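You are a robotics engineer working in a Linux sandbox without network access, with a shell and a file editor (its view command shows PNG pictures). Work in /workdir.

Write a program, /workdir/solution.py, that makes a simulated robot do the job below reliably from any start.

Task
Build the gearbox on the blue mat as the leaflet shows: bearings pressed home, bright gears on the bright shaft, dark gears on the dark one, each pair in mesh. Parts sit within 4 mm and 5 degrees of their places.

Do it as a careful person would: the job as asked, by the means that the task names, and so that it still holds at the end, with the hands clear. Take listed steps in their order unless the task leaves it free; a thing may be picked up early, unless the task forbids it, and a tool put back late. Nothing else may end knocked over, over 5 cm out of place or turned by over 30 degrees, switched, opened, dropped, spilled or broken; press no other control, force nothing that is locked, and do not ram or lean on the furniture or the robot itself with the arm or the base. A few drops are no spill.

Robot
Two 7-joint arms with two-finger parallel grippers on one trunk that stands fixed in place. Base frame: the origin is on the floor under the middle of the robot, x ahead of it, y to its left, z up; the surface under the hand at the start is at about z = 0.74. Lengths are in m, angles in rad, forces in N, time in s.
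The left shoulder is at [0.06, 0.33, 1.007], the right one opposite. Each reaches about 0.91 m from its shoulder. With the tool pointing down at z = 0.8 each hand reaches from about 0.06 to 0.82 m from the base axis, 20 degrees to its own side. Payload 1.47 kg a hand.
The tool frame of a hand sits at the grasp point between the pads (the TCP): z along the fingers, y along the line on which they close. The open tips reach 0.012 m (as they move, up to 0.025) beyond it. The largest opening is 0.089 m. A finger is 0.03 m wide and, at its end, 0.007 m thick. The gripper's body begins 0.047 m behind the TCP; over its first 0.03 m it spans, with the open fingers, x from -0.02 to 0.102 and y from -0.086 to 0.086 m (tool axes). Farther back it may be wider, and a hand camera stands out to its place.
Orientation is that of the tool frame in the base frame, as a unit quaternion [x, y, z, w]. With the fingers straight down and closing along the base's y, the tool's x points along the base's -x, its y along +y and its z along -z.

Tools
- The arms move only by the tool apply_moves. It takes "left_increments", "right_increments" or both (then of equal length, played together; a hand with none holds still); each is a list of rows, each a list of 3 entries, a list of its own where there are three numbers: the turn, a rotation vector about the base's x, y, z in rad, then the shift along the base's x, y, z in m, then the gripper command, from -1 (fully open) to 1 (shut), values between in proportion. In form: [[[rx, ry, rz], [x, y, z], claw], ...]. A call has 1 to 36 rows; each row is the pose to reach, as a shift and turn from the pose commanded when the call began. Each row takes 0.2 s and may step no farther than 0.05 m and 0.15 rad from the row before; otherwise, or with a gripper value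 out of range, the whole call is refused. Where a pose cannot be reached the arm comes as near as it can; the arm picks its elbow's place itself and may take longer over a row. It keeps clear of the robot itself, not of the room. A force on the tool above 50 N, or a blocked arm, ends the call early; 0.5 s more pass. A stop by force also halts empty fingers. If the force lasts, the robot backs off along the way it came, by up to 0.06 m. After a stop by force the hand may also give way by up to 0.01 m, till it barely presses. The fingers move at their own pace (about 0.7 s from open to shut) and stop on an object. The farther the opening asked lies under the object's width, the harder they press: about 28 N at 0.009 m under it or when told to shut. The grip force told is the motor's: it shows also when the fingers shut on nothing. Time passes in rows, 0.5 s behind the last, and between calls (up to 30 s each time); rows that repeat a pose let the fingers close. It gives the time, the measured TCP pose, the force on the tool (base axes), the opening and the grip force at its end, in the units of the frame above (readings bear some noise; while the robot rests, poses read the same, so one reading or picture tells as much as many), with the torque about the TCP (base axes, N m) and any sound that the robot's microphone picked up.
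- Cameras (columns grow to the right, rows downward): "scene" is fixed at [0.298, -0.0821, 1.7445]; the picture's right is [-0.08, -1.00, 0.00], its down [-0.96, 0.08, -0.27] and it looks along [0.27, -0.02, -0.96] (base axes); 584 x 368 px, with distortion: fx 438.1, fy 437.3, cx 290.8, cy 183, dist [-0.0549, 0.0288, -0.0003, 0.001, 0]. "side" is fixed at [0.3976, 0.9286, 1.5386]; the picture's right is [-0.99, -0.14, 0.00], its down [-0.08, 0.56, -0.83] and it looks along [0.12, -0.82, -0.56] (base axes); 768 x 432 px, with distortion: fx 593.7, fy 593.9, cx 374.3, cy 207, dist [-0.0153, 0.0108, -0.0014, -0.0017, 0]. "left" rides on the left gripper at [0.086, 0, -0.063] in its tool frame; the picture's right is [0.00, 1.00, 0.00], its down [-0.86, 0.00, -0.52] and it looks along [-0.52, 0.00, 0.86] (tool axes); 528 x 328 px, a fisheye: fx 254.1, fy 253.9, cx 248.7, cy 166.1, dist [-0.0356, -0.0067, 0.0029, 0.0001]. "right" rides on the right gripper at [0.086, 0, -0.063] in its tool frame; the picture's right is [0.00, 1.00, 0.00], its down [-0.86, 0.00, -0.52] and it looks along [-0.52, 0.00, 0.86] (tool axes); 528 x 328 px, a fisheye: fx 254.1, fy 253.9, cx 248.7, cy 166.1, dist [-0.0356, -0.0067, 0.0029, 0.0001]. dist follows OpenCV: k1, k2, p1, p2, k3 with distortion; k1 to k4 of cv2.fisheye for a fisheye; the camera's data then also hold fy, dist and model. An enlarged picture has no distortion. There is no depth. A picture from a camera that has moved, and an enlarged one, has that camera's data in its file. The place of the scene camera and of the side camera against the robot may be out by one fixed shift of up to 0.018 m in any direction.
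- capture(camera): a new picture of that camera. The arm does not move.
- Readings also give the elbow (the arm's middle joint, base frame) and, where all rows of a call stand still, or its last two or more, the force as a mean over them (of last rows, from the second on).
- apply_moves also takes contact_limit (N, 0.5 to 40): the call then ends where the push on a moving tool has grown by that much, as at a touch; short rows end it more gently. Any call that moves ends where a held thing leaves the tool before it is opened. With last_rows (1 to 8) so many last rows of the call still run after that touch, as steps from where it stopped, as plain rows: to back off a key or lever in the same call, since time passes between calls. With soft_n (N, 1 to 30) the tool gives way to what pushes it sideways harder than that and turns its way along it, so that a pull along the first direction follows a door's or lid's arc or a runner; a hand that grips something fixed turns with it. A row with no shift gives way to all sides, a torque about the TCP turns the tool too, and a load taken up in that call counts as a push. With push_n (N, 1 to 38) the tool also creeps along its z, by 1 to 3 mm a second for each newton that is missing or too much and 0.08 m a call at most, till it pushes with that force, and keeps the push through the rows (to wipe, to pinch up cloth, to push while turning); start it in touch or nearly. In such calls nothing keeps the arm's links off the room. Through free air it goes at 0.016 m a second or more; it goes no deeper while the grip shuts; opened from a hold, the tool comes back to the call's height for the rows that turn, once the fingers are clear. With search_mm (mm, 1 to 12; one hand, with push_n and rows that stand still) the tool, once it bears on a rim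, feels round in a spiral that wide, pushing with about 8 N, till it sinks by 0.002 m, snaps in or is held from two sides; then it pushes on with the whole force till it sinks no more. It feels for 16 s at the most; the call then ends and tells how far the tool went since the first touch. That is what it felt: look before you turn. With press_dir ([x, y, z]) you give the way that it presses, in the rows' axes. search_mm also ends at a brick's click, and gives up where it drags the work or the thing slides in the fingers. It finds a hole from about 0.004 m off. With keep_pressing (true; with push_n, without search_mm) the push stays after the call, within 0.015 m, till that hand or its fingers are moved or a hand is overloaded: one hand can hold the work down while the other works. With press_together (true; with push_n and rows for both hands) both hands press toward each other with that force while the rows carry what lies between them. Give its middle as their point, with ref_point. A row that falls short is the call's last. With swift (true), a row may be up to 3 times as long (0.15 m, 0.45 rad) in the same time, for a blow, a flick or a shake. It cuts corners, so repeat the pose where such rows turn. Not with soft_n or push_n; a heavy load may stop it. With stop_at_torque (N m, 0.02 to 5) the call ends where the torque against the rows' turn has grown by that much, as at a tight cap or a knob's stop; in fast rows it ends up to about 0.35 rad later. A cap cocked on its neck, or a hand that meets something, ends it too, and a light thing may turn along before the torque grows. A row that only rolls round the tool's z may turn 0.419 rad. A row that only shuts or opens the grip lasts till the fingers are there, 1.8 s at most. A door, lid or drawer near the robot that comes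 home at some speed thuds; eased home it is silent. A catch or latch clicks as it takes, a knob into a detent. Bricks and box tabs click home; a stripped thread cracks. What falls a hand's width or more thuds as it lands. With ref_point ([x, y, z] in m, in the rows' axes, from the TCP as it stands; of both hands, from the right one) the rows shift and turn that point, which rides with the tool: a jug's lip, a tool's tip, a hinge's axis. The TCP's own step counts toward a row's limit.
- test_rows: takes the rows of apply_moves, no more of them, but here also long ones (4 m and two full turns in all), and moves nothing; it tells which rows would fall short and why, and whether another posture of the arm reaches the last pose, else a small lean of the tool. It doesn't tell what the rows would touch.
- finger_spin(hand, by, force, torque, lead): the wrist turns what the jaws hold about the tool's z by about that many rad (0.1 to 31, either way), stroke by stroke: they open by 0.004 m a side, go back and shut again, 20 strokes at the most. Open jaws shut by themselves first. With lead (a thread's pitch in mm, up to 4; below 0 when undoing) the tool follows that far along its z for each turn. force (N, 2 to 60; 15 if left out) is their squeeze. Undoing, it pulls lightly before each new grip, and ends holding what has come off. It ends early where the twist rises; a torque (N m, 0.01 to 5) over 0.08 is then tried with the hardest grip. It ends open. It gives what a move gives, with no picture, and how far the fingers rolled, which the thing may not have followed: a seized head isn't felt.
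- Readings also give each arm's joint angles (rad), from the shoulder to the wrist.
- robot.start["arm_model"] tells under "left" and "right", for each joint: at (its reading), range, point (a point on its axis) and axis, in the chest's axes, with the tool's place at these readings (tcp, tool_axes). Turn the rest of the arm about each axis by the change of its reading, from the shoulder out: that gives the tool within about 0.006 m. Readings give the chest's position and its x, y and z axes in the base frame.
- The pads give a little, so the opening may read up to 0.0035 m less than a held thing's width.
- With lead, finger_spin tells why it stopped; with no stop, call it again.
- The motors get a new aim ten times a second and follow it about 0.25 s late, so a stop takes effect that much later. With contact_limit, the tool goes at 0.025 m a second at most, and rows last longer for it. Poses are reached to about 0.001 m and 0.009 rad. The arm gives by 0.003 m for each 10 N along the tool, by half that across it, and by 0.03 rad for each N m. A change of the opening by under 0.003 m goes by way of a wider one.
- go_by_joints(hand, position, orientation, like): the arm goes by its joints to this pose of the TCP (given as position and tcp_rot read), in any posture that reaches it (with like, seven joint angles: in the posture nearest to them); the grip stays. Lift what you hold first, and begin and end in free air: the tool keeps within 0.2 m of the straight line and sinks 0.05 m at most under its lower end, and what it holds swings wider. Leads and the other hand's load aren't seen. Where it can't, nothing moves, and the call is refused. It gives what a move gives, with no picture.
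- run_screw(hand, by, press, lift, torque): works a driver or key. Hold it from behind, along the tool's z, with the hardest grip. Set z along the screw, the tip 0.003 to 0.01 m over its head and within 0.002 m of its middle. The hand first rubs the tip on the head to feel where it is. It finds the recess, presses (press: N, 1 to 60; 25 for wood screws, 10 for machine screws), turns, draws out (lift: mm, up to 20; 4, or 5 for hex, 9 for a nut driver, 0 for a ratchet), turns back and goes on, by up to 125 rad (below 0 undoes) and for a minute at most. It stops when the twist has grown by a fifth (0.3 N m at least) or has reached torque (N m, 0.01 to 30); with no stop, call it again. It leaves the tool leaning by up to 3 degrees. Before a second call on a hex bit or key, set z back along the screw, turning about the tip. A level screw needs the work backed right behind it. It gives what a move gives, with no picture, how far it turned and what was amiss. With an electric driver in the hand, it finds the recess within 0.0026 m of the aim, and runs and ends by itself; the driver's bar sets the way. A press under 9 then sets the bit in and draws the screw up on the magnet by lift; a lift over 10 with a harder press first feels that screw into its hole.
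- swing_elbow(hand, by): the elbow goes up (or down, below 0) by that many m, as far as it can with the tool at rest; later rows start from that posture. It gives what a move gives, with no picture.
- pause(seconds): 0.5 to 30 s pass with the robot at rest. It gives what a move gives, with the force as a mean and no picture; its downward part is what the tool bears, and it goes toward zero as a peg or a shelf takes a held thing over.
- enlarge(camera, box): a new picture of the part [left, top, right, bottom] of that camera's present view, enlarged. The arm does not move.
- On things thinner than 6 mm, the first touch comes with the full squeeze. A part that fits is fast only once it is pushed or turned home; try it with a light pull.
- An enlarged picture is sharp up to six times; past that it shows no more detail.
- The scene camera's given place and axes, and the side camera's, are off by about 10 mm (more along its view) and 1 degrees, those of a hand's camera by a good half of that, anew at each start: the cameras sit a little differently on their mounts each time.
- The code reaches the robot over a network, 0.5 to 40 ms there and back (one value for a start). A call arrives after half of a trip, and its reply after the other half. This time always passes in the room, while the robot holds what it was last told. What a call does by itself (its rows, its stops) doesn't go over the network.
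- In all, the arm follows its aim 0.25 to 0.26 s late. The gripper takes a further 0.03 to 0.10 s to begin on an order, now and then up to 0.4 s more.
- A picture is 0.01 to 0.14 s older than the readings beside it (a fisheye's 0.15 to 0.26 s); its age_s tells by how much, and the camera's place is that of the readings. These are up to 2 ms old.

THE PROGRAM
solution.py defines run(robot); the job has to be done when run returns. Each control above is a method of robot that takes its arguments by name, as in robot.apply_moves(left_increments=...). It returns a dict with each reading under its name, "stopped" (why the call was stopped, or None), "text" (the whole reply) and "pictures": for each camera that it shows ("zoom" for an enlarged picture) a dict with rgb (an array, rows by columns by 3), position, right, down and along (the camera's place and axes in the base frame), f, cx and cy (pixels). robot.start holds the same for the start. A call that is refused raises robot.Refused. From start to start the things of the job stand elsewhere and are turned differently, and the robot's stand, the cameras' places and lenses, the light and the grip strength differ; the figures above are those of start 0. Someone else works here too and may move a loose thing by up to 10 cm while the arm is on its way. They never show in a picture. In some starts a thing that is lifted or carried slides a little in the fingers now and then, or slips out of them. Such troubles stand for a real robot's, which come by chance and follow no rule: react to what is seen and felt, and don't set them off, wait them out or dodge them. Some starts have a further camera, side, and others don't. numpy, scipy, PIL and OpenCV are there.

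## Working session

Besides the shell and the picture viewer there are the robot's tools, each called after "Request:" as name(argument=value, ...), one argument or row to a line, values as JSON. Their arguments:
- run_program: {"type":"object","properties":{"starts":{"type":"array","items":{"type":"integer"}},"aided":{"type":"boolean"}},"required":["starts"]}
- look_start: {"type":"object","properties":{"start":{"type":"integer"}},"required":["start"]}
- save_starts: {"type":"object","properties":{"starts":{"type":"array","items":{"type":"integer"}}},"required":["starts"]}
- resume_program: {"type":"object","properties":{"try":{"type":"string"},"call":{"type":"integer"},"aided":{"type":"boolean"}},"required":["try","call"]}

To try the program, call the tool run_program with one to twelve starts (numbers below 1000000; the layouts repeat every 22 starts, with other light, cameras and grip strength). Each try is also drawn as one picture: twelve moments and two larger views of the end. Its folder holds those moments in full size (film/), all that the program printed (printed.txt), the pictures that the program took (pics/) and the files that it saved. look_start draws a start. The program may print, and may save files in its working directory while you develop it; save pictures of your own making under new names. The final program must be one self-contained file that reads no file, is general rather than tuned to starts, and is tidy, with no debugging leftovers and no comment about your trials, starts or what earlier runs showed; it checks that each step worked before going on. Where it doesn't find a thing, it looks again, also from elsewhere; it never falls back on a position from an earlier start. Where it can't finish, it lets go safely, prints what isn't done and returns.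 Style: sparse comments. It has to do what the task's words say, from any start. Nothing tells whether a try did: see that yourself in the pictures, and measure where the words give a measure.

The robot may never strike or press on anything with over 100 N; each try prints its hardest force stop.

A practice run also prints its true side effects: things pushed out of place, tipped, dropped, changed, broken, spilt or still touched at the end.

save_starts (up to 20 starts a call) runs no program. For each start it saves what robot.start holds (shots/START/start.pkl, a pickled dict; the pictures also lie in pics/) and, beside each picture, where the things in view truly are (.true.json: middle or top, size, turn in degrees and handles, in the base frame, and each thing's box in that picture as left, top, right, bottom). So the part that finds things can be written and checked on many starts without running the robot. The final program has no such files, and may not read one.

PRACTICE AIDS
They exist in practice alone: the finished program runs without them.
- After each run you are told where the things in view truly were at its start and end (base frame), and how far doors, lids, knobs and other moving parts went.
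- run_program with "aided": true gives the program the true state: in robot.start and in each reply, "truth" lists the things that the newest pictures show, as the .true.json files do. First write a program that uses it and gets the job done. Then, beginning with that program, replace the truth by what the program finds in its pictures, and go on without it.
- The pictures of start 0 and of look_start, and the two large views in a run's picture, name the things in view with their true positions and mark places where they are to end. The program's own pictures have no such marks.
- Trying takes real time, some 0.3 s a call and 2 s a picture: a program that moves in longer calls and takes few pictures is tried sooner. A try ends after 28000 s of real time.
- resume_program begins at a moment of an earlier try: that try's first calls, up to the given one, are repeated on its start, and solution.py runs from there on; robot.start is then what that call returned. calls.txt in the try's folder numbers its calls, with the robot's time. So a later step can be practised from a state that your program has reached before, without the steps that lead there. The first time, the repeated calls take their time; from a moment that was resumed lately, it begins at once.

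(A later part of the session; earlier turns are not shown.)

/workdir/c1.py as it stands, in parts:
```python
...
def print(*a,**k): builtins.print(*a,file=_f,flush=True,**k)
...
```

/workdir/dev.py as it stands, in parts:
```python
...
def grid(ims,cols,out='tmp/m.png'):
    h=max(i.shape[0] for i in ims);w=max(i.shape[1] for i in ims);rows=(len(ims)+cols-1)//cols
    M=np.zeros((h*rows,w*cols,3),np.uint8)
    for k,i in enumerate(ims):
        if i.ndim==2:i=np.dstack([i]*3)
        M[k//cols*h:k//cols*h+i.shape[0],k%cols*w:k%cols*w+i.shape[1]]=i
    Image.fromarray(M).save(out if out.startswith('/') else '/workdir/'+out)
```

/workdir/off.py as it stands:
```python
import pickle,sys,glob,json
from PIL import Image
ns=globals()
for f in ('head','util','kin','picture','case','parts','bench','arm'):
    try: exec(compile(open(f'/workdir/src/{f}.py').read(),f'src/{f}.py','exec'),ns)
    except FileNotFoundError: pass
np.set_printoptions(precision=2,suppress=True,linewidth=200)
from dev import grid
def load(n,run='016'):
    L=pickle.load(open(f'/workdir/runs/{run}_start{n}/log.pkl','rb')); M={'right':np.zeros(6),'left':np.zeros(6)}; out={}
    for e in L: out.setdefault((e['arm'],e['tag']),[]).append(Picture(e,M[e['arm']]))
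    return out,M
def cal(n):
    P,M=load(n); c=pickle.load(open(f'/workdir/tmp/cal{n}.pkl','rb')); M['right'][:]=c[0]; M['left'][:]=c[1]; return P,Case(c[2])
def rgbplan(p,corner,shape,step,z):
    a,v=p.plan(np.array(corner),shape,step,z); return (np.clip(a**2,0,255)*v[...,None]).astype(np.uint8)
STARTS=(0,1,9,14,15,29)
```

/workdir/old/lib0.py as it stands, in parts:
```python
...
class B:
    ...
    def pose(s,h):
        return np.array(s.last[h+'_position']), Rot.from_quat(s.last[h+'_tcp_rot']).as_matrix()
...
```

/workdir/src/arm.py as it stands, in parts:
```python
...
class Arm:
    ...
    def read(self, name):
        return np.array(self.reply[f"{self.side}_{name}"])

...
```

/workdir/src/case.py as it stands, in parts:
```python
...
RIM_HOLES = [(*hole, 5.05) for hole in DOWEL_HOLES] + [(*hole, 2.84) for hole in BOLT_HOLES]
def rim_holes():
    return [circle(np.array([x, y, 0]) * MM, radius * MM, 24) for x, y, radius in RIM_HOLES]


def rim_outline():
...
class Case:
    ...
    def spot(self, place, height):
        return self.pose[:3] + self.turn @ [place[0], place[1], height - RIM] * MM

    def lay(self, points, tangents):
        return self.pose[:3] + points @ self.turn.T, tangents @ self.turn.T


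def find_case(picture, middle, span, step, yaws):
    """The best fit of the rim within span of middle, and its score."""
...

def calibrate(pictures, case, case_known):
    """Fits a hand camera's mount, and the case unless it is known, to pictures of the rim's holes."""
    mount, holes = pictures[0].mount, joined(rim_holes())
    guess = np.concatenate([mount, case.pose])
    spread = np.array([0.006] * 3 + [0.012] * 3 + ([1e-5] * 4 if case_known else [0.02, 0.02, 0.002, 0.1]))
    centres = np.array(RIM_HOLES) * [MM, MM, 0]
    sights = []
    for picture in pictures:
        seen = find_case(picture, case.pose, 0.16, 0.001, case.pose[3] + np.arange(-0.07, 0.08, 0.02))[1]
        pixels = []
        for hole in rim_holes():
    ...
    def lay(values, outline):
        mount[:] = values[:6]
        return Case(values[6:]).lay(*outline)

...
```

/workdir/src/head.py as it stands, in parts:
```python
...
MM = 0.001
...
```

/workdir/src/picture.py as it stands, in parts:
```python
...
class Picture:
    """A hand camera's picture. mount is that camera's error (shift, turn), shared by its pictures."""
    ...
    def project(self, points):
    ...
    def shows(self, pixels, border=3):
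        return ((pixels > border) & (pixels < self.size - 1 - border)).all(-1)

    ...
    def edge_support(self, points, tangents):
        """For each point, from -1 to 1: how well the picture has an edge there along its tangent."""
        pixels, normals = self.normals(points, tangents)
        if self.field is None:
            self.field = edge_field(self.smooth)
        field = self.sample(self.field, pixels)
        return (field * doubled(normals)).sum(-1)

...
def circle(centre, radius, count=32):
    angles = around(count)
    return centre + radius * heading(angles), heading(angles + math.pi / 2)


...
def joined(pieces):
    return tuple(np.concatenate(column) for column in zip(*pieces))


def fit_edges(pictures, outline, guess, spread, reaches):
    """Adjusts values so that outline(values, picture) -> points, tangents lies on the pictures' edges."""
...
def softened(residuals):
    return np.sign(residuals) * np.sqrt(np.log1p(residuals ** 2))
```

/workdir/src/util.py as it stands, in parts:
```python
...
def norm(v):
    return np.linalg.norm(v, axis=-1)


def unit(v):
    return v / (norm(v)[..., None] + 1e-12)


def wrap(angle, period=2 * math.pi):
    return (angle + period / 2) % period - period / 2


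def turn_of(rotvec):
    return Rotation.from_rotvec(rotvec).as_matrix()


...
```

```bash
cd /workdir; cat > tmp/v.py <<'E'
exec(open('/workdir/off.py').read())
n=int(sys.argv[1]); P,c=cal(n); ims=[]
for p in P['right','case']+P['left','case']:
    im=p.rgb.copy(); print(im.shape,p.focus,p.centre)
    for q in p.project(c.lay(*rim_outline())[0]):
        if 0<=q[0]<im.shape[1]-1 and 0<=q[1]<im.shape[0]-1: im[int(round(q[1])),int(round(q[0]))]=(255,0,0)
    ims.append(im)
grid(ims,3)
E
python tmp/v.py 0
```

```text
(528, 528, 3) [440.6 440.6] [265.3 396.5]
(528, 528, 3) [492.4 492.4] [265.4 430.6]
(528, 528, 3) [422.1 422.1] [265.2 384. ]
(528, 528, 3) [440.6 440.6] [265.3 396.5]
(528, 528, 3) [481.3 481.3] [265.4 423.3]
(528, 528, 3) [481.3 481.3] [265.4 423.3]
(528, 528, 3) [481.3 481.3] [265.4 423.3]
```

View /workdir/tmp/m.png

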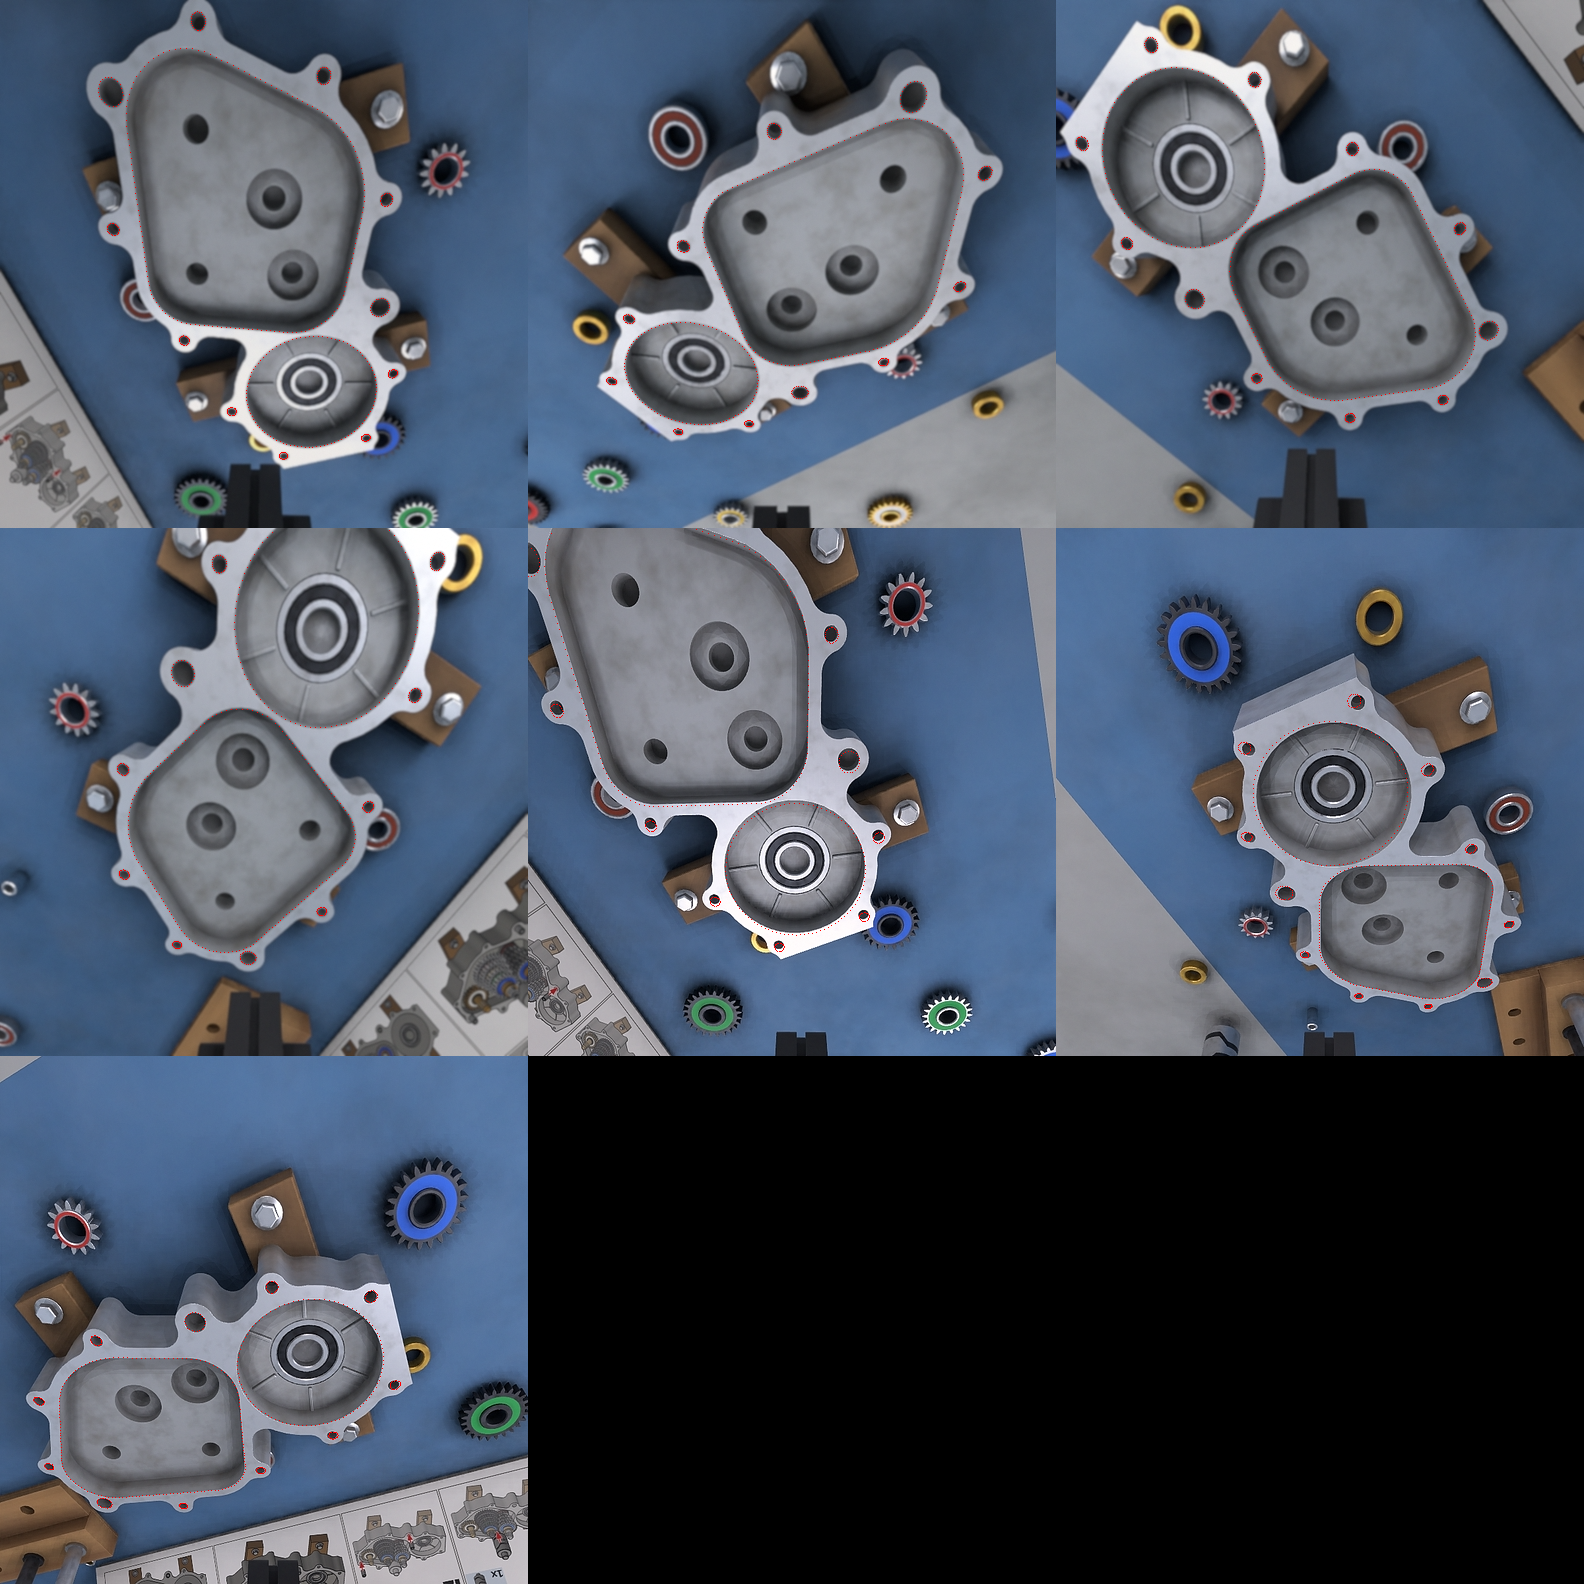

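```bash
cd /workdir; cat > tmp/t2.py <<'E'
exec(open('/workdir/off.py').read())
# exact hole centres per picture
def centres(p,c):
    out=[]
    for (x,y,r) in RIM_HOLES:
        def ol(v,_): return c.lay(*circle(np.array([x+v[0],y+v[1],0])*MM,(r+v[2])*MM,40))
        px=p.project(c.spot((x,y),RIM))
        if not p.shows(px,16): out.append([np.nan]*3); continue
        sh=np.moveaxis(np.mgrid[-8:9,-8:9],0,-1).reshape(-1,2)*0.3
        s=[p.edge_support(*ol([a,b,0],0)).mean() for a,b in sh]
        g=np.array([*sh[np.argmax(s)],0.])
        v=fit_edges([p],ol,g,np.array([3,3,3.]),(3,2))
        out.append([*p.project(c.spot((x+v[0],y+v[1]),RIM)),v[2]])
    return np.array(out)
D={}
for n in STARTS:
    P,c=cal(n)
    for arm in ('right','left'):
        D[n,arm]=[centres(p,c) for p in P[arm,'case']]
pickle.dump(D,open('/workdir/tmp/cent.pkl','wb'))
E
time python tmp/t2.py
cat > tmp/t3.py <<'E'
exec(open('/workdir/off.py').read())
D=pickle.load(open('/workdir/tmp/cent.pkl','rb'))
H=np.array(RIM_HOLES)*[MM,MM,0]
for n in STARTS:
    P,c=cal(n)
    for arm in ('right','left'):
        ps=P[arm,'case']; m=ps[0].mount; d=D[n,arm]
        for mode in (0,1):
            g=np.concatenate([m,c.pose,np.zeros(6*len(ps))]); sp=np.array([.006]*3+[.012]*3+[.02,.02,.005,.1]+([1e-7]*6 if mode==0 else [.0003]*3+[.003]*3)*len(ps))
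            pl=[(p.place.copy(),p.axes.copy()) for p in ps]
            def res(v):
                m[:]=v[:6]; C=Case(v[6:10]); r=[]
                for i,(p,e) in enumerate(zip(ps,d)):
                    w=v[10+6*i:16+6*i]; p.place=pl[i][0]+w[:3]; p.axes=pl[i][1]@turn_of(w[3:]).T
                    r.append(np.nan_to_num(p.project(C.lay(H,H)[0])-e[:,:2]))
                return r
            v=least_squares(lambda v:np.concatenate([np.ravel(res(v))/0.2,(v-g*(np.arange(len(g))>5))/sp]),g,x_scale=sp,loss='soft_l1').x
            r=res(v); print(n,arm,mode,'mount',v[:6]*1e3,'case',v[6:10]*[1e3,1e3,1e3,57.3],'rms',np.array([np.sqrt((x**2).mean()) for x in r]))
            if mode: print('      ',v[10:]*1e3)
            for p,(a,b) in zip(ps,pl): p.place=a;p.axes=b
E
python tmp/t3.py
```

```text
0 right 0 mount [ 2.06 -0.66  0.48 -7.59  4.67 -7.83] case [ 603.45 -129.48  794.82    0.4 ] rms [0.25 0.27 0.34 0.21]
0 right 1 mount [ 2.01 -0.13  0.61 -4.98  4.69 -6.2 ] case [ 603.61 -129.88  794.63    0.3 ] rms [0.1  0.13 0.08 0.06]
       [-0.04 -0.01  0.16 -1.07 -0.75 -1.27  0.04 -0.02  0.46 -0.81 -1.24  0.61  0.02  0.03 -0.17 -2.48 -0.81  0.36 -0.02  0.   -0.4  -2.43 -0.05  0.21]
0 left 0 mount [ -1.69  -2.47 -10.68   2.15  -2.15 -11.12] case [ 604.63 -130.38  794.62    0.28] rms [0.13 0.22 0.22]
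0 left 1 mount [-0.74 -3.69 -9.27  1.28 -7.99 -2.14] case [ 604.42 -130.69  793.     -0.33] rms [0.09 0.08 0.06]
       [ 0.02  0.    0.2  -0.67 -0.96 -0.2  -0.02 -0.02 -0.24  0.25 -1.25  1.13 -0.    0.02  0.03 -0.65 -0.65 -0.83]
1 right 0 mount [-4.37  2.54 10.92  0.43  1.19  8.46] case [ 603.68 -130.32  794.64    0.34] rms [0.27 0.29 0.24 0.29]
1 right 1 mount [-4.81  2.66 10.84  1.01  4.11  6.59] case [ 603.72 -131.08  794.61    0.49] rms [0.12 0.13 0.08 0.06]
       [-0.07 -0.   -0.04 -2.39 -0.23 -0.64  0.05  0.    0.53 -2.35 -0.99 -0.07  0.05  0.04 -0.23 -2.68  0.09  0.17 -0.03 -0.04 -0.04 -3.8  -0.04  0.23]
1 left 0 mount [  0.51  -0.96   0.   -10.92  15.09 -11.91] case [ 604.31 -128.91  792.45    1.01] rms [0.64 0.22 0.27]
1 left 1 mount [ 1.65  1.39 -1.05 -7.82  6.81 -0.57] case [ 603.66 -129.84  794.94    0.22] rms [0.09 0.09 0.07]
       [ 0.   -0.01 -0.41 -4.03  2.25  0.03  0.03  0.01  0.06 -2.83 -0.45  1.   -0.03  0.    0.23 -3.09 -0.85 -0.92]
9 right 0 mount [ 3.81  2.88  1.79 -2.35  3.15  3.78] case [605.17 -78.99 794.07  -0.24] rms [1.   0.14 0.13 0.21]
9 right 1 mount [ 3.43  2.81  1.44 -3.1   6.08  0.33] case [605.02 -79.42 794.28   0.01] rms [0.99 0.12 0.09 0.06]
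       [-0.04  0.   -0.06 -1.17 -0.34 -0.96  0.03 -0.01  0.12 -1.05 -0.54 -0.06  0.02  0.02 -0.14 -1.33 -0.49  0.11 -0.01 -0.02  0.07 -2.27 -0.19  0.88]
9 left 0 mount [  2.58  -0.26  -4.61 -16.59   3.8   -8.52] case [603.72 -80.21 794.63   0.22] rms [0.22 0.25 0.23]
9 left 1 mount [  2.88  -1.26  -3.   -15.19   0.34  -3.84] case [603.55 -81.07 792.68  -0.12] rms [0.11 0.09 0.09]
       [-0.01  0.02  0.19 -1.41  1.46 -0.12 -0.   -0.   -0.3  -2.93 -0.05  1.41  0.01 -0.01  0.06 -2.13  0.34 -1.26]
14 right 0 mount [ 6.62  2.63 -0.92 -8.91  6.76 -8.68] case [ 604.19 -129.82  794.06    0.36] rms [0.16 0.29 0.2  0.27]
14 right 1 mount [ 6.75  2.66 -1.09 -8.99  6.37 -8.77] case [ 604.17 -130.04  794.18    0.36] rms [0.11 0.13 0.08 0.06]
       [-0.01 -0.01  0.06 -0.62  0.19 -0.65  0.02 -0.06  0.37 -0.83 -0.45  0.88 -0.04  0.05 -0.03 -0.55  0.26  0.47  0.03  0.01 -0.49 -1.7  -0.09 -0.04]
14 left 0 mount [-3.05 -2.73 -1.62  8.02 11.08 -9.31] case [ 604.99 -130.91  794.      0.79] rms [0.35 0.2  0.31]
14 left 1 mount [-2.2  -1.7  -2.13  8.86  4.96  0.5 ] case [ 604.55 -131.32  795.16    0.14] rms [0.09 0.08 0.07]
       [ 0.02 -0.02 -0.21 -1.9   1.1  -0.12  0.02 -0.01  0.01 -0.45 -0.37  1.23 -0.04  0.02  0.19 -1.11 -0.85 -0.96]
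15 right 0 mount [-4.41 -1.49  4.73  5.02  1.65 -2.81] case [654.04 -78.85 793.27  -0.2 ] rms [0.28 0.16 0.12 0.22]
15 right 1 mount [-4.57 -1.43  4.12  3.68  3.68 -6.39] case [653.77 -79.03 793.89   0.06] rms [0.09 0.12 0.07 0.06]
       [-0.03  0.02 -0.08 -1.22  0.39 -0.02  0.01 -0.03  0.01 -0.6  -0.26  0.28 -0.01  0.07  0.08 -0.7  -0.27  0.2   0.03 -0.07 -0.02 -1.89  0.35 -0.12]
15 left 0 mount [ -0.94  -2.23 -11.47   0.16  10.75  -4.67] case [655.07 -79.69 792.82   0.62] rms [0.33 0.15 0.29]
15 left 1 mount [  0.41  -1.89 -10.86   2.43   3.34   1.91] case [655.04 -80.76 792.32   0.07] rms [0.08 0.07 0.06]
       [-0.01  0.01 -0.1  -1.59  1.21  0.08  0.03  0.02 -0.05 -1.54 -0.44  0.63 -0.02 -0.03  0.17 -1.38 -0.01 -0.78]
29 right 0 mount [ 4.3   0.01  2.24  8.13 12.15 -3.54] case [602.69 -80.56 793.45   0.62] rms [1.21 0.24 0.2  0.14]
29 right 1 mount [5.34 0.28 1.97 8.53 6.41 0.86] case [603.13 -80.33 793.75   0.24] rms [1.15 0.11 0.09 0.07]
       [-0.02  0.01  0.02  1.    0.31 -1.1   0.02 -0.02  0.1   0.09 -0.27  0.91  0.01  0.03 -0.03  0.99 -0.44  0.16 -0.   -0.02 -0.09  0.22 -0.11  0.21]
29 left 0 mount [ 0.36 -2.96 -8.45  1.03  0.49  4.8 ] case [603.99 -78.98 795.35  -0.35] rms [0.42 0.42 0.4 ]
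29 left 1 mount [-0.49 -6.04 -5.85 -2.13  5.42 -2.18] case [604.02 -79.08 792.01   0.17] rms [0.11 0.08 0.07]
       [ 0.07 -0.02  0.64  0.99 -0.86 -0.13 -0.05 -0.09 -0.25  0.02  0.11  1.09 -0.02  0.11 -0.08  1.01  0.79 -0.49]
real	0m15.152s
user	0m14.914s
sys	0m0.388s
```

```bash
cd /workdir
cat > tmp/v.py <<'E'
exec(open('/workdir/off.py').read())
n=int(sys.argv[1]); P,c=cal(n)
grid([p.rgb for p in P['right','tile']+P['left','tile']],3)
E
python tmp/v.py 15
```

```text
(no output)
```

View /workdir/tmp/m.png

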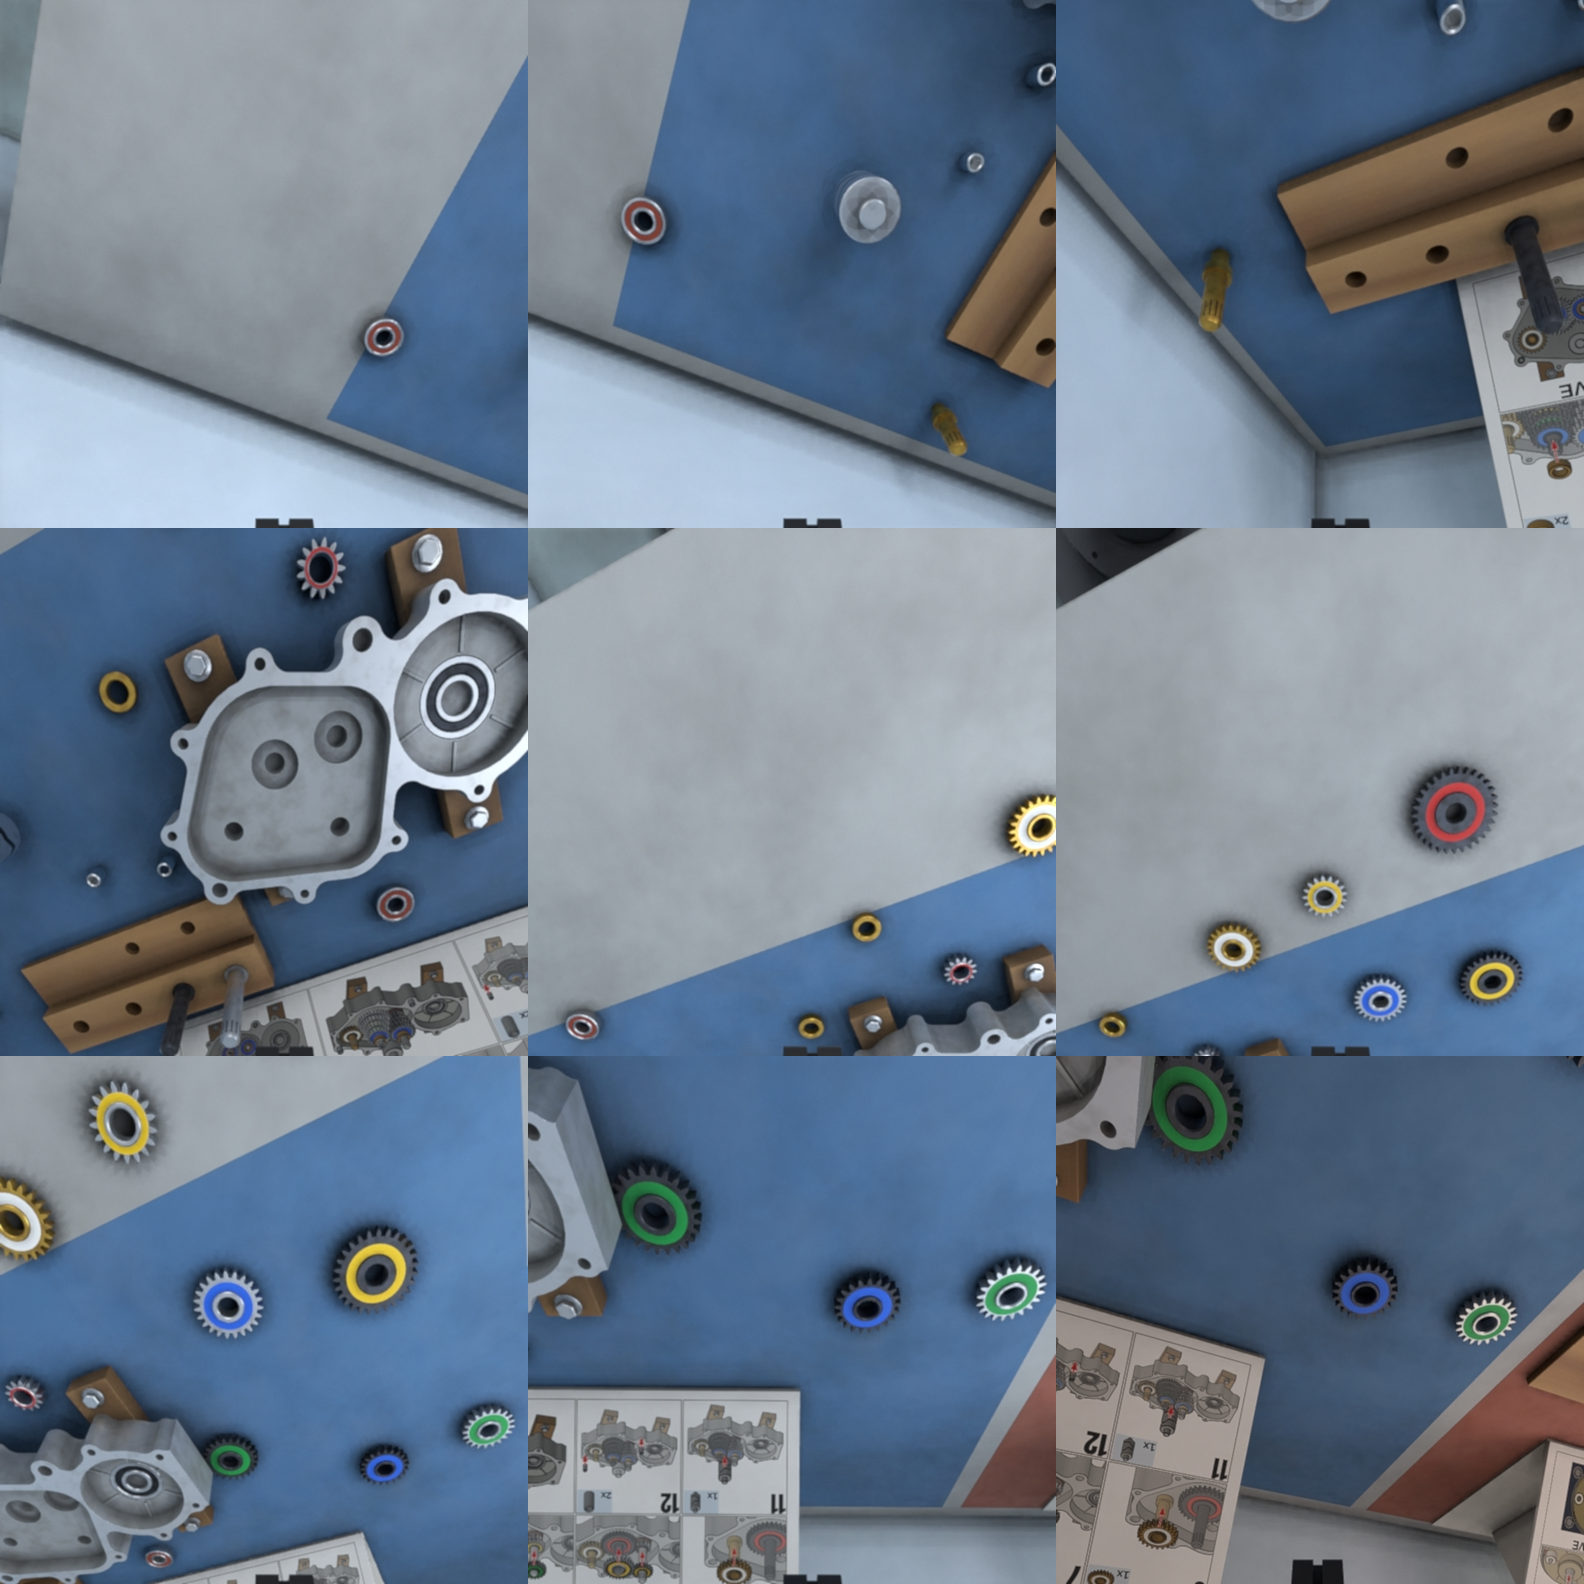

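```bash
cd /workdir; cat > tmp/v.py <<'E'
exec(open('/workdir/off.py').read())
# crops of tall parts in all saved pictures
T={t['name']:t for t in json.load(open('/workdir/shots/0/pics/000_scene.true.json'))['things']}
ims=[]
def crop(p,c,half):
    q=p.project(np.array(c)); s=np.linalg.norm(p.project(np.array(c)+half*p.axes[0])-q)
    if not p.shows(q,s*0.7): return None
    k=190/s; M=np.array([[k,0,190-k*q[0]],[0,k,190-k*q[1]]]); return s,cv2.warpAffine(p.rgb,M,(380,380),flags=cv2.INTER_CUBIC)
L=[]
for r in ('005','008','010','014'):
    for i,e in enumerate(pickle.load(open(f'/workdir/runs/{r}_start0/log.pkl','rb'))):
        if e.get('pic') is not None: L.append((r,i,e.get('tag'),Picture(e['pic'],np.array([2,-.3,.5,-6,4.7,-7])*MM)))
print([(r,i,t) for r,i,t,p in L])
for name in ('shift drum','long bright shaft','short yellow-plated spindle','hollow dowel'):
    c=[(crop(p,T[name]['centre'],T[name]['size'][2]*0.65),r,i) for r,i,t,p in L]; c=sorted([x for x in c if x[0]],key=lambda x:-x[0][0])
    print(name,[(r,i,int(a[0])) for a,r,i in c[:4]]); ims+=[a[1] for a,r,i in c[:4]]
grid(ims,4)
E
python tmp/v.py
```

```text
[('005', 0, 'case'), ('005', 1, 'case'), ('005', 2, 'seat'), ('005', 3, 'case'), ('005', 4, 'case'), ('005', 5, 'seat'), ('005', 6, 'case'), ('005', 7, 'case'), ('005', 8, 'seat'), ('005', 9, 'case'), ('005', 10, 'case'), ('005', 11, 'seat'), ('005', 12, 'case'), ('005', 13, 'case'), ('005', 14, 'seat'), ('005', 15, 'case'), ('005', 16, 'case'), ('005', 17, 'seat'), ('005', 18, 'case'), ('005', 19, 'case'), ('005', 20, 'seat'), ('005', 21, 'bright red-ringed gear'), ('005', 22, 'bright red-ringed gear'), ('005', 23, 'hollow dowel'), ('005', 24, 'hollow dowel'), ('005', 25, 'shift drum'), ('005', 26, 'shift drum'), ('005', 27, 'dark blue-ringed gear'), ('005',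 28, 'dark blue-ringed gear'), ('005', 29, 'long bright shaft'), ('005', 30, 'long bright shaft'), ('005', 31, 'grip'), ('005', 32, 'grip'), ('005', 33, 'grip'), ('005', 34, 'grip'), ('005', 35, 'fing'), ('005', 36, 'grip'), ('005', 37, 'fing'), ('005', 38, 'grip'), ('005', 39, 'fing'), ('005', 40, 'grip'), ('005', 41, 'fing'), ('008', 0, 'held'), ('008', 1, 'above'), ('008', 2, 'pushed'), ('008', 3, 'released'), ('008', 4, 'pressed'), ('008', 5, 'bearing'), ('008', 6, 'bearing'), ('008', 7, 'held'), ('008', 8, 'above'), ('008', 9, 'pushed'), ('008', 10, 'released'), ('008', 11, 'pressed'), ('008', 12, 'shaft'), ('008', 13, 'side'), ('008', 14, 'above'), ('008', 15, 'touch'), ('008', 16, 'released'), ('008', 17, 'shaft'), ('008', 18, 'side'), ('008', 19, 'above'), ('008', 20, 'touch'), ('008', 21, 'released'), ('010', 0, 'spindle'), ('010', 1, 'spindle'), ('010', 2, 'spindle'), ('010', 3, 'red'), ('010', 4, 'above'), ('010', 5, 'down'), ('010', 6, 'red on'), ('010', 7, 'dark red'), ('010', 8, 'dred'), ('010', 9, 'above'), ('010', 10, 'clash'), ('010', 11, 'mesh'), ('010', 12, 'pair'), ('010', 13, 'pair'), ('010', 14, 'drum'), ('010', 15, 'drum'), ('010', 16, 'dowel'), ('010', 17, 'dowel'), ('014', 0, 'gear'), ('014', 1, 'held'), ('014', 2, 'gear'), ('014', 3, 'held'), ('014', 4, 'clash'), ('014', 5, 'dropped'), ('014', 6, 'dropped'), ('014', 7, 'dropped')]
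shift drum [('005', 26, 272), ('005', 25, 260), ('005', 31, 91), ('005', 32, 91)]
long bright shaft [('005', 30, 329), ('005', 29, 314), ('008', 17, 158)]
short yellow-plated spindle [('010', 0, 239)]
hollow dowel [('005', 24, 130), ('005', 23, 127), ('010', 9, 30), ('010', 10, 30)]
```

View /workdir/tmp/m.png

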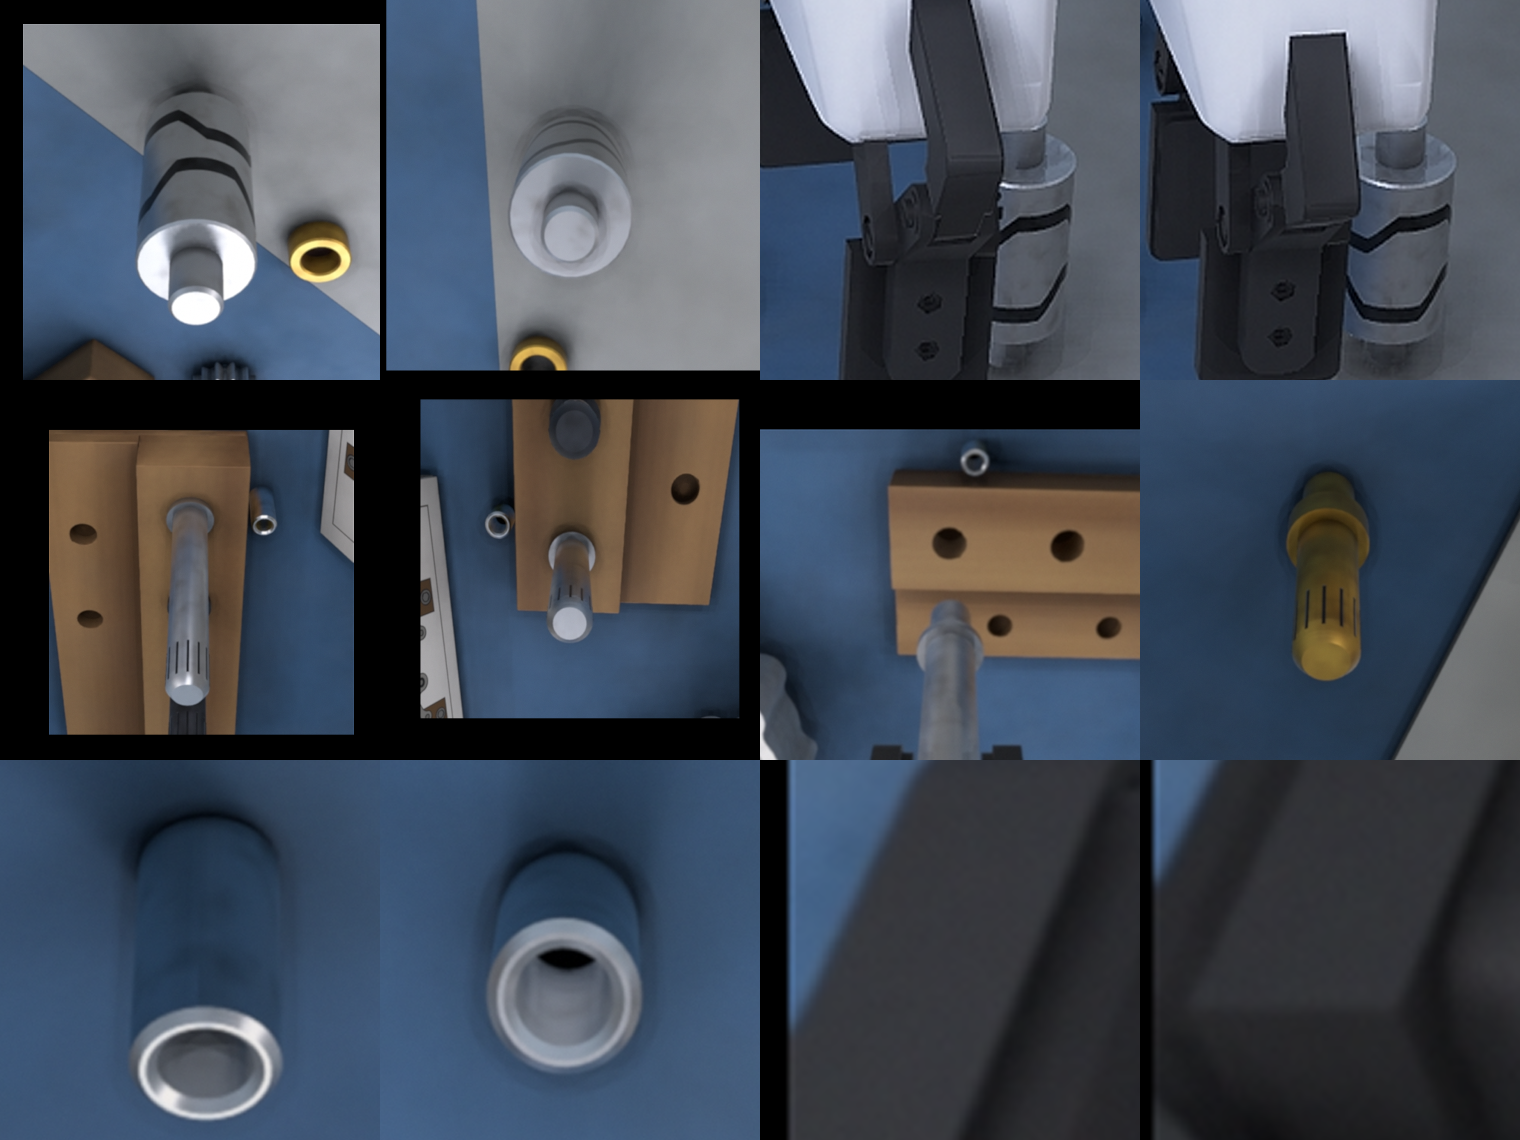

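```bash
cd /workdir; cat > tmp/v.py <<'E'
exec(open('/workdir/off.py').read())
ims=[]
for n in (0,9,15):
    P,c=cal(n)
    ims+=[p.rgb for p in P['right','over']]
    p=P['right','over']
    a=rgbplan(p[0],[0.2,-0.7,0],(328,400),0.0028,0.74); b=rgbplan(p[1],[0.2,-0.7,0],(328,400),0.0028,0.74); a[:,215:]=b[:,215:]
    ims.append(a[::-1,::-1])
grid(ims,3)
E
python tmp/v.py
```

```text
(no output)
```

View /workdir/tmp/m.png

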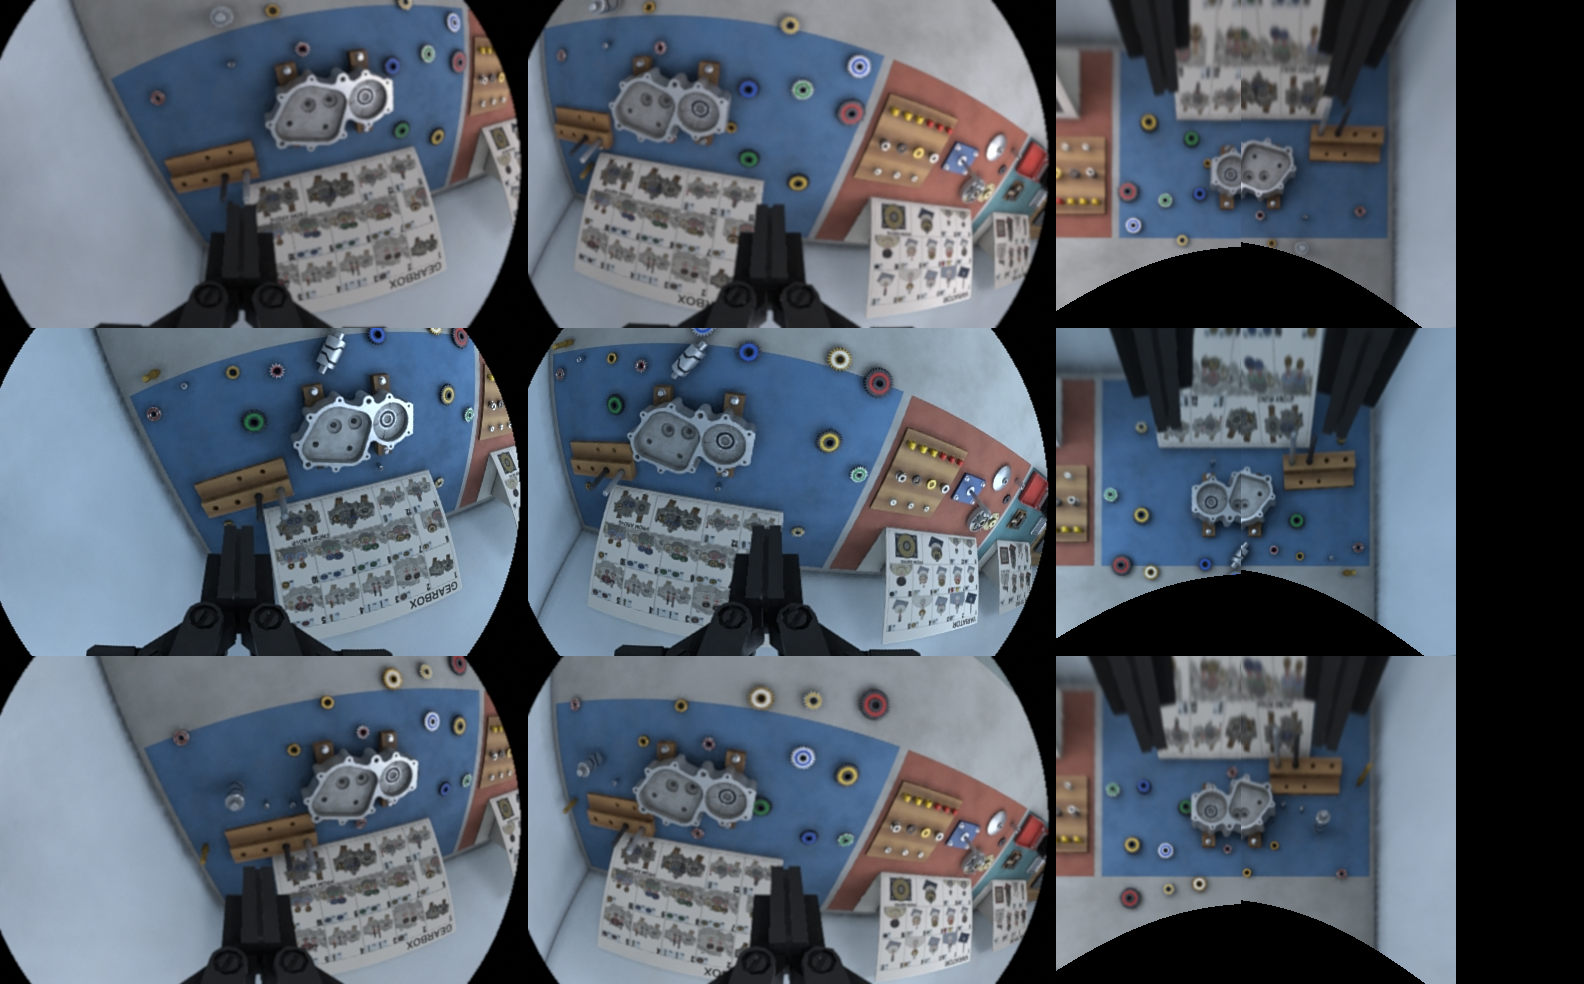

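```bash
cd /workdir; python - <<'E'
import re
s=open('src/case.py').read()
i=s.index('def calibrate')
s=s[:i]+'''def calibrate(pictures, case):
    """Fits a hand camera's mount to pictures of the rim's holes; gives the case as that arm sees it."""
    mount, holes = pictures[0].mount, joined(rim_holes())
    poses = [(picture.place, picture.axes) for picture in pictures]
    guess = np.concatenate([0 * mount, case.pose, np.zeros(6 * len(pictures))])
    spread = np.array([0.006] * 3 + [0.012] * 3 + [0.02, 0.02, 0.001, 0.1] + ([0.0003] * 3 + [0.001] * 3) * len(pictures))
    centres = np.array(RIM_HOLES) * [MM, MM, 0]
    sights = []
    for picture in pictures:
        seen = find_case(picture, case.pose, 0.16, 0.001, case.pose[3] + np.arange(-0.07, 0.08, 0.02))[1]
        sights.append(np.array([hole_pixel(picture, *seen.lay(*hole)) for hole in rim_holes()]))

    def gaps(values):
        mount[:] = values[:6]
        for picture, (place, axes), error in zip(pictures, poses, values[10:].reshape(-1, 6)):
            picture.place, picture.axes = place + error[:3], axes @ turn_of(error[3:])
        points = Case(values[6:10]).lay(centres, centres)[0]
        return np.array([picture.project(points) for picture in pictures]) - sights

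    def misfit(values, scale):
        return np.concatenate([softened(np.nan_to_num(gaps(values)).ravel() / scale), (values - guess) / spread])

    values = guess
    for scale in (20, 2, 0.25):
        values = least_squares(misfit, values, x_scale=spread, args=[scale]).x
    return Case(values[6:10]), (norm(gaps(values)) < 0.7).sum(1)


def hole_pixel(picture, points, tangents):
    shifts = np.moveaxis(np.mgrid[-10:11, -10:11, :1], 0, -1).reshape(-1, 1, 3) * 0.4 * MM
    guess = shifts[picture.edge_support(points + shifts, tangents).mean(1).argmax(), 0]
    outward = points - points.mean(0)
    x, y, _ = fit_edges([picture], lambda v, _: (points + v * [1, 1, 0] + v[2] * unit(outward), tangents), guess, np.full(3, 0.003), (3, 2))
    pixel = picture.project(points.mean(0) + [x, y, 0])
    return pixel if picture.shows(pixel, 16) else pixel * np.nan
'''
s=s.replace("mount, holes = pictures[0].mount, joined(rim_holes())","mount = pictures[0].mount")
open('src/case.py','w').write(s)
E
cat > tmp/t.py <<'E'
exec(open('/workdir/off.py').read())
for n in STARTS:
    P,M=load(n); c=Case(pickle.load(open(f'/workdir/tmp/cal{n}.pkl','rb'))[2]+[.005,-.004,0,0.01]); t=time.time()
    c2,q=calibrate(P['right','case'],c); t2=time.time()
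    c3,q3=calibrate(P['left','case'],c2)
    print(n,c2.pose*[1e3,1e3,1e3,57.3],c3.pose*[1e3,1e3,1e3,57.3],q,q3,M['right']*1e3,M['left']*1e3,round(t2-t,1))
    pickle.dump((M['right'],M['left'],c2.pose),open(f'/workdir/tmp/cal{n}.pkl','wb'))
E
python tmp/t.py
cat > tmp/v.py <<'E'
exec(open('/workdir/off.py').read())
def lines(im,corner,step,d=0.01):
    im=im.copy()
    for k in range(im.shape[0]):
        if abs(wrap(corner[0]+k*step,0.05))<step/2: im[k,::4]=(255,255,0)
    for k in range(im.shape[1]):
        if abs(wrap(corner[1]+k*step,0.05))<step/2: im[::4,k]=(255,255,0)
    return im
P,c=cal(15); ims=[]
for p,z in ((P['right','tile'][3],.750),(P['right','tile'][3],.765),(P['right','tile'][2],.750),(P['right','tile'][2],.765)):
    co=[0.70,-0.40,0]; ims.append(lines(rgbplan(p,co,(240,500),0.0005,z),co,0.0005))
P,c=cal(0)
for i,z in ((1,.750),(1,.755),(2,.750),(2,.755),(4,.750),(4,.755),(6,.75),(6,.755)):
    p=(P['right','case']+P['left','case'])[i]
    co=[0.50,-0.25,0]; ims.append(lines(rgbplan(p,co,(400,500),0.0005,z),co,0.0005))
grid(ims,4)
E
python tmp/v.py
```

```text
0 [ 603.45 -129.57  794.75    0.35] [ 604.19 -130.45  794.5    -0.36] [11 11 11 10] [ 8 11 11] [ 1.82 -0.11  0.57 -5.37  5.44 -6.79] [ -0.67  -2.73 -10.51   1.43  -8.29  -1.83] 1.2
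1 [ 603.66 -130.54  794.74    0.45] [ 603.71 -129.16  794.56    0.2 ] [ 9 11  8  8] [ 7 11 11] [-4.97  2.96 10.81  1.76  4.22  7.38] [ 1.97  0.6  -1.04 -9.89  6.33 -0.65] 1.1
9 [604.93 -79.12 794.12  -0.01] [603.67 -80.5  794.03  -0.13] [ 9 11  7  7] [11 10 11] [ 3.35  3.02  1.76 -1.89  6.12  0.64] [  3.19  -0.46  -4.09 -15.81  -0.04  -4.19] 1.0
14 [ 604.18 -129.83  794.2     0.29] [ 604.52 -131.14  794.23    0.13] [10 11 11 10] [ 7 11 11] [ 6.75  2.61 -1.04 -9.29  5.91 -7.73] [-2.07 -2.51 -1.53  8.29  4.72  0.55] 1.1
15 [653.86 -78.8  793.45  -0.02] [655.07 -80.35 793.2    0.09] [9 8 7 6] [ 8  9 10] [-4.64 -1.58  4.55  4.13  3.45 -5.17] [  0.3   -1.46 -11.54   2.08   4.25   1.77] 1.1
29 [602.98 -80.46 793.54   0.35] [604.   -79.   793.37   0.05] [ 9 11  7  8] [11 11 11] [ 5.1   0.14  2.13  8.45  7.97 -0.54] [-0.25 -5.04 -6.96 -1.92  4.32 -0.69] 1.1
```

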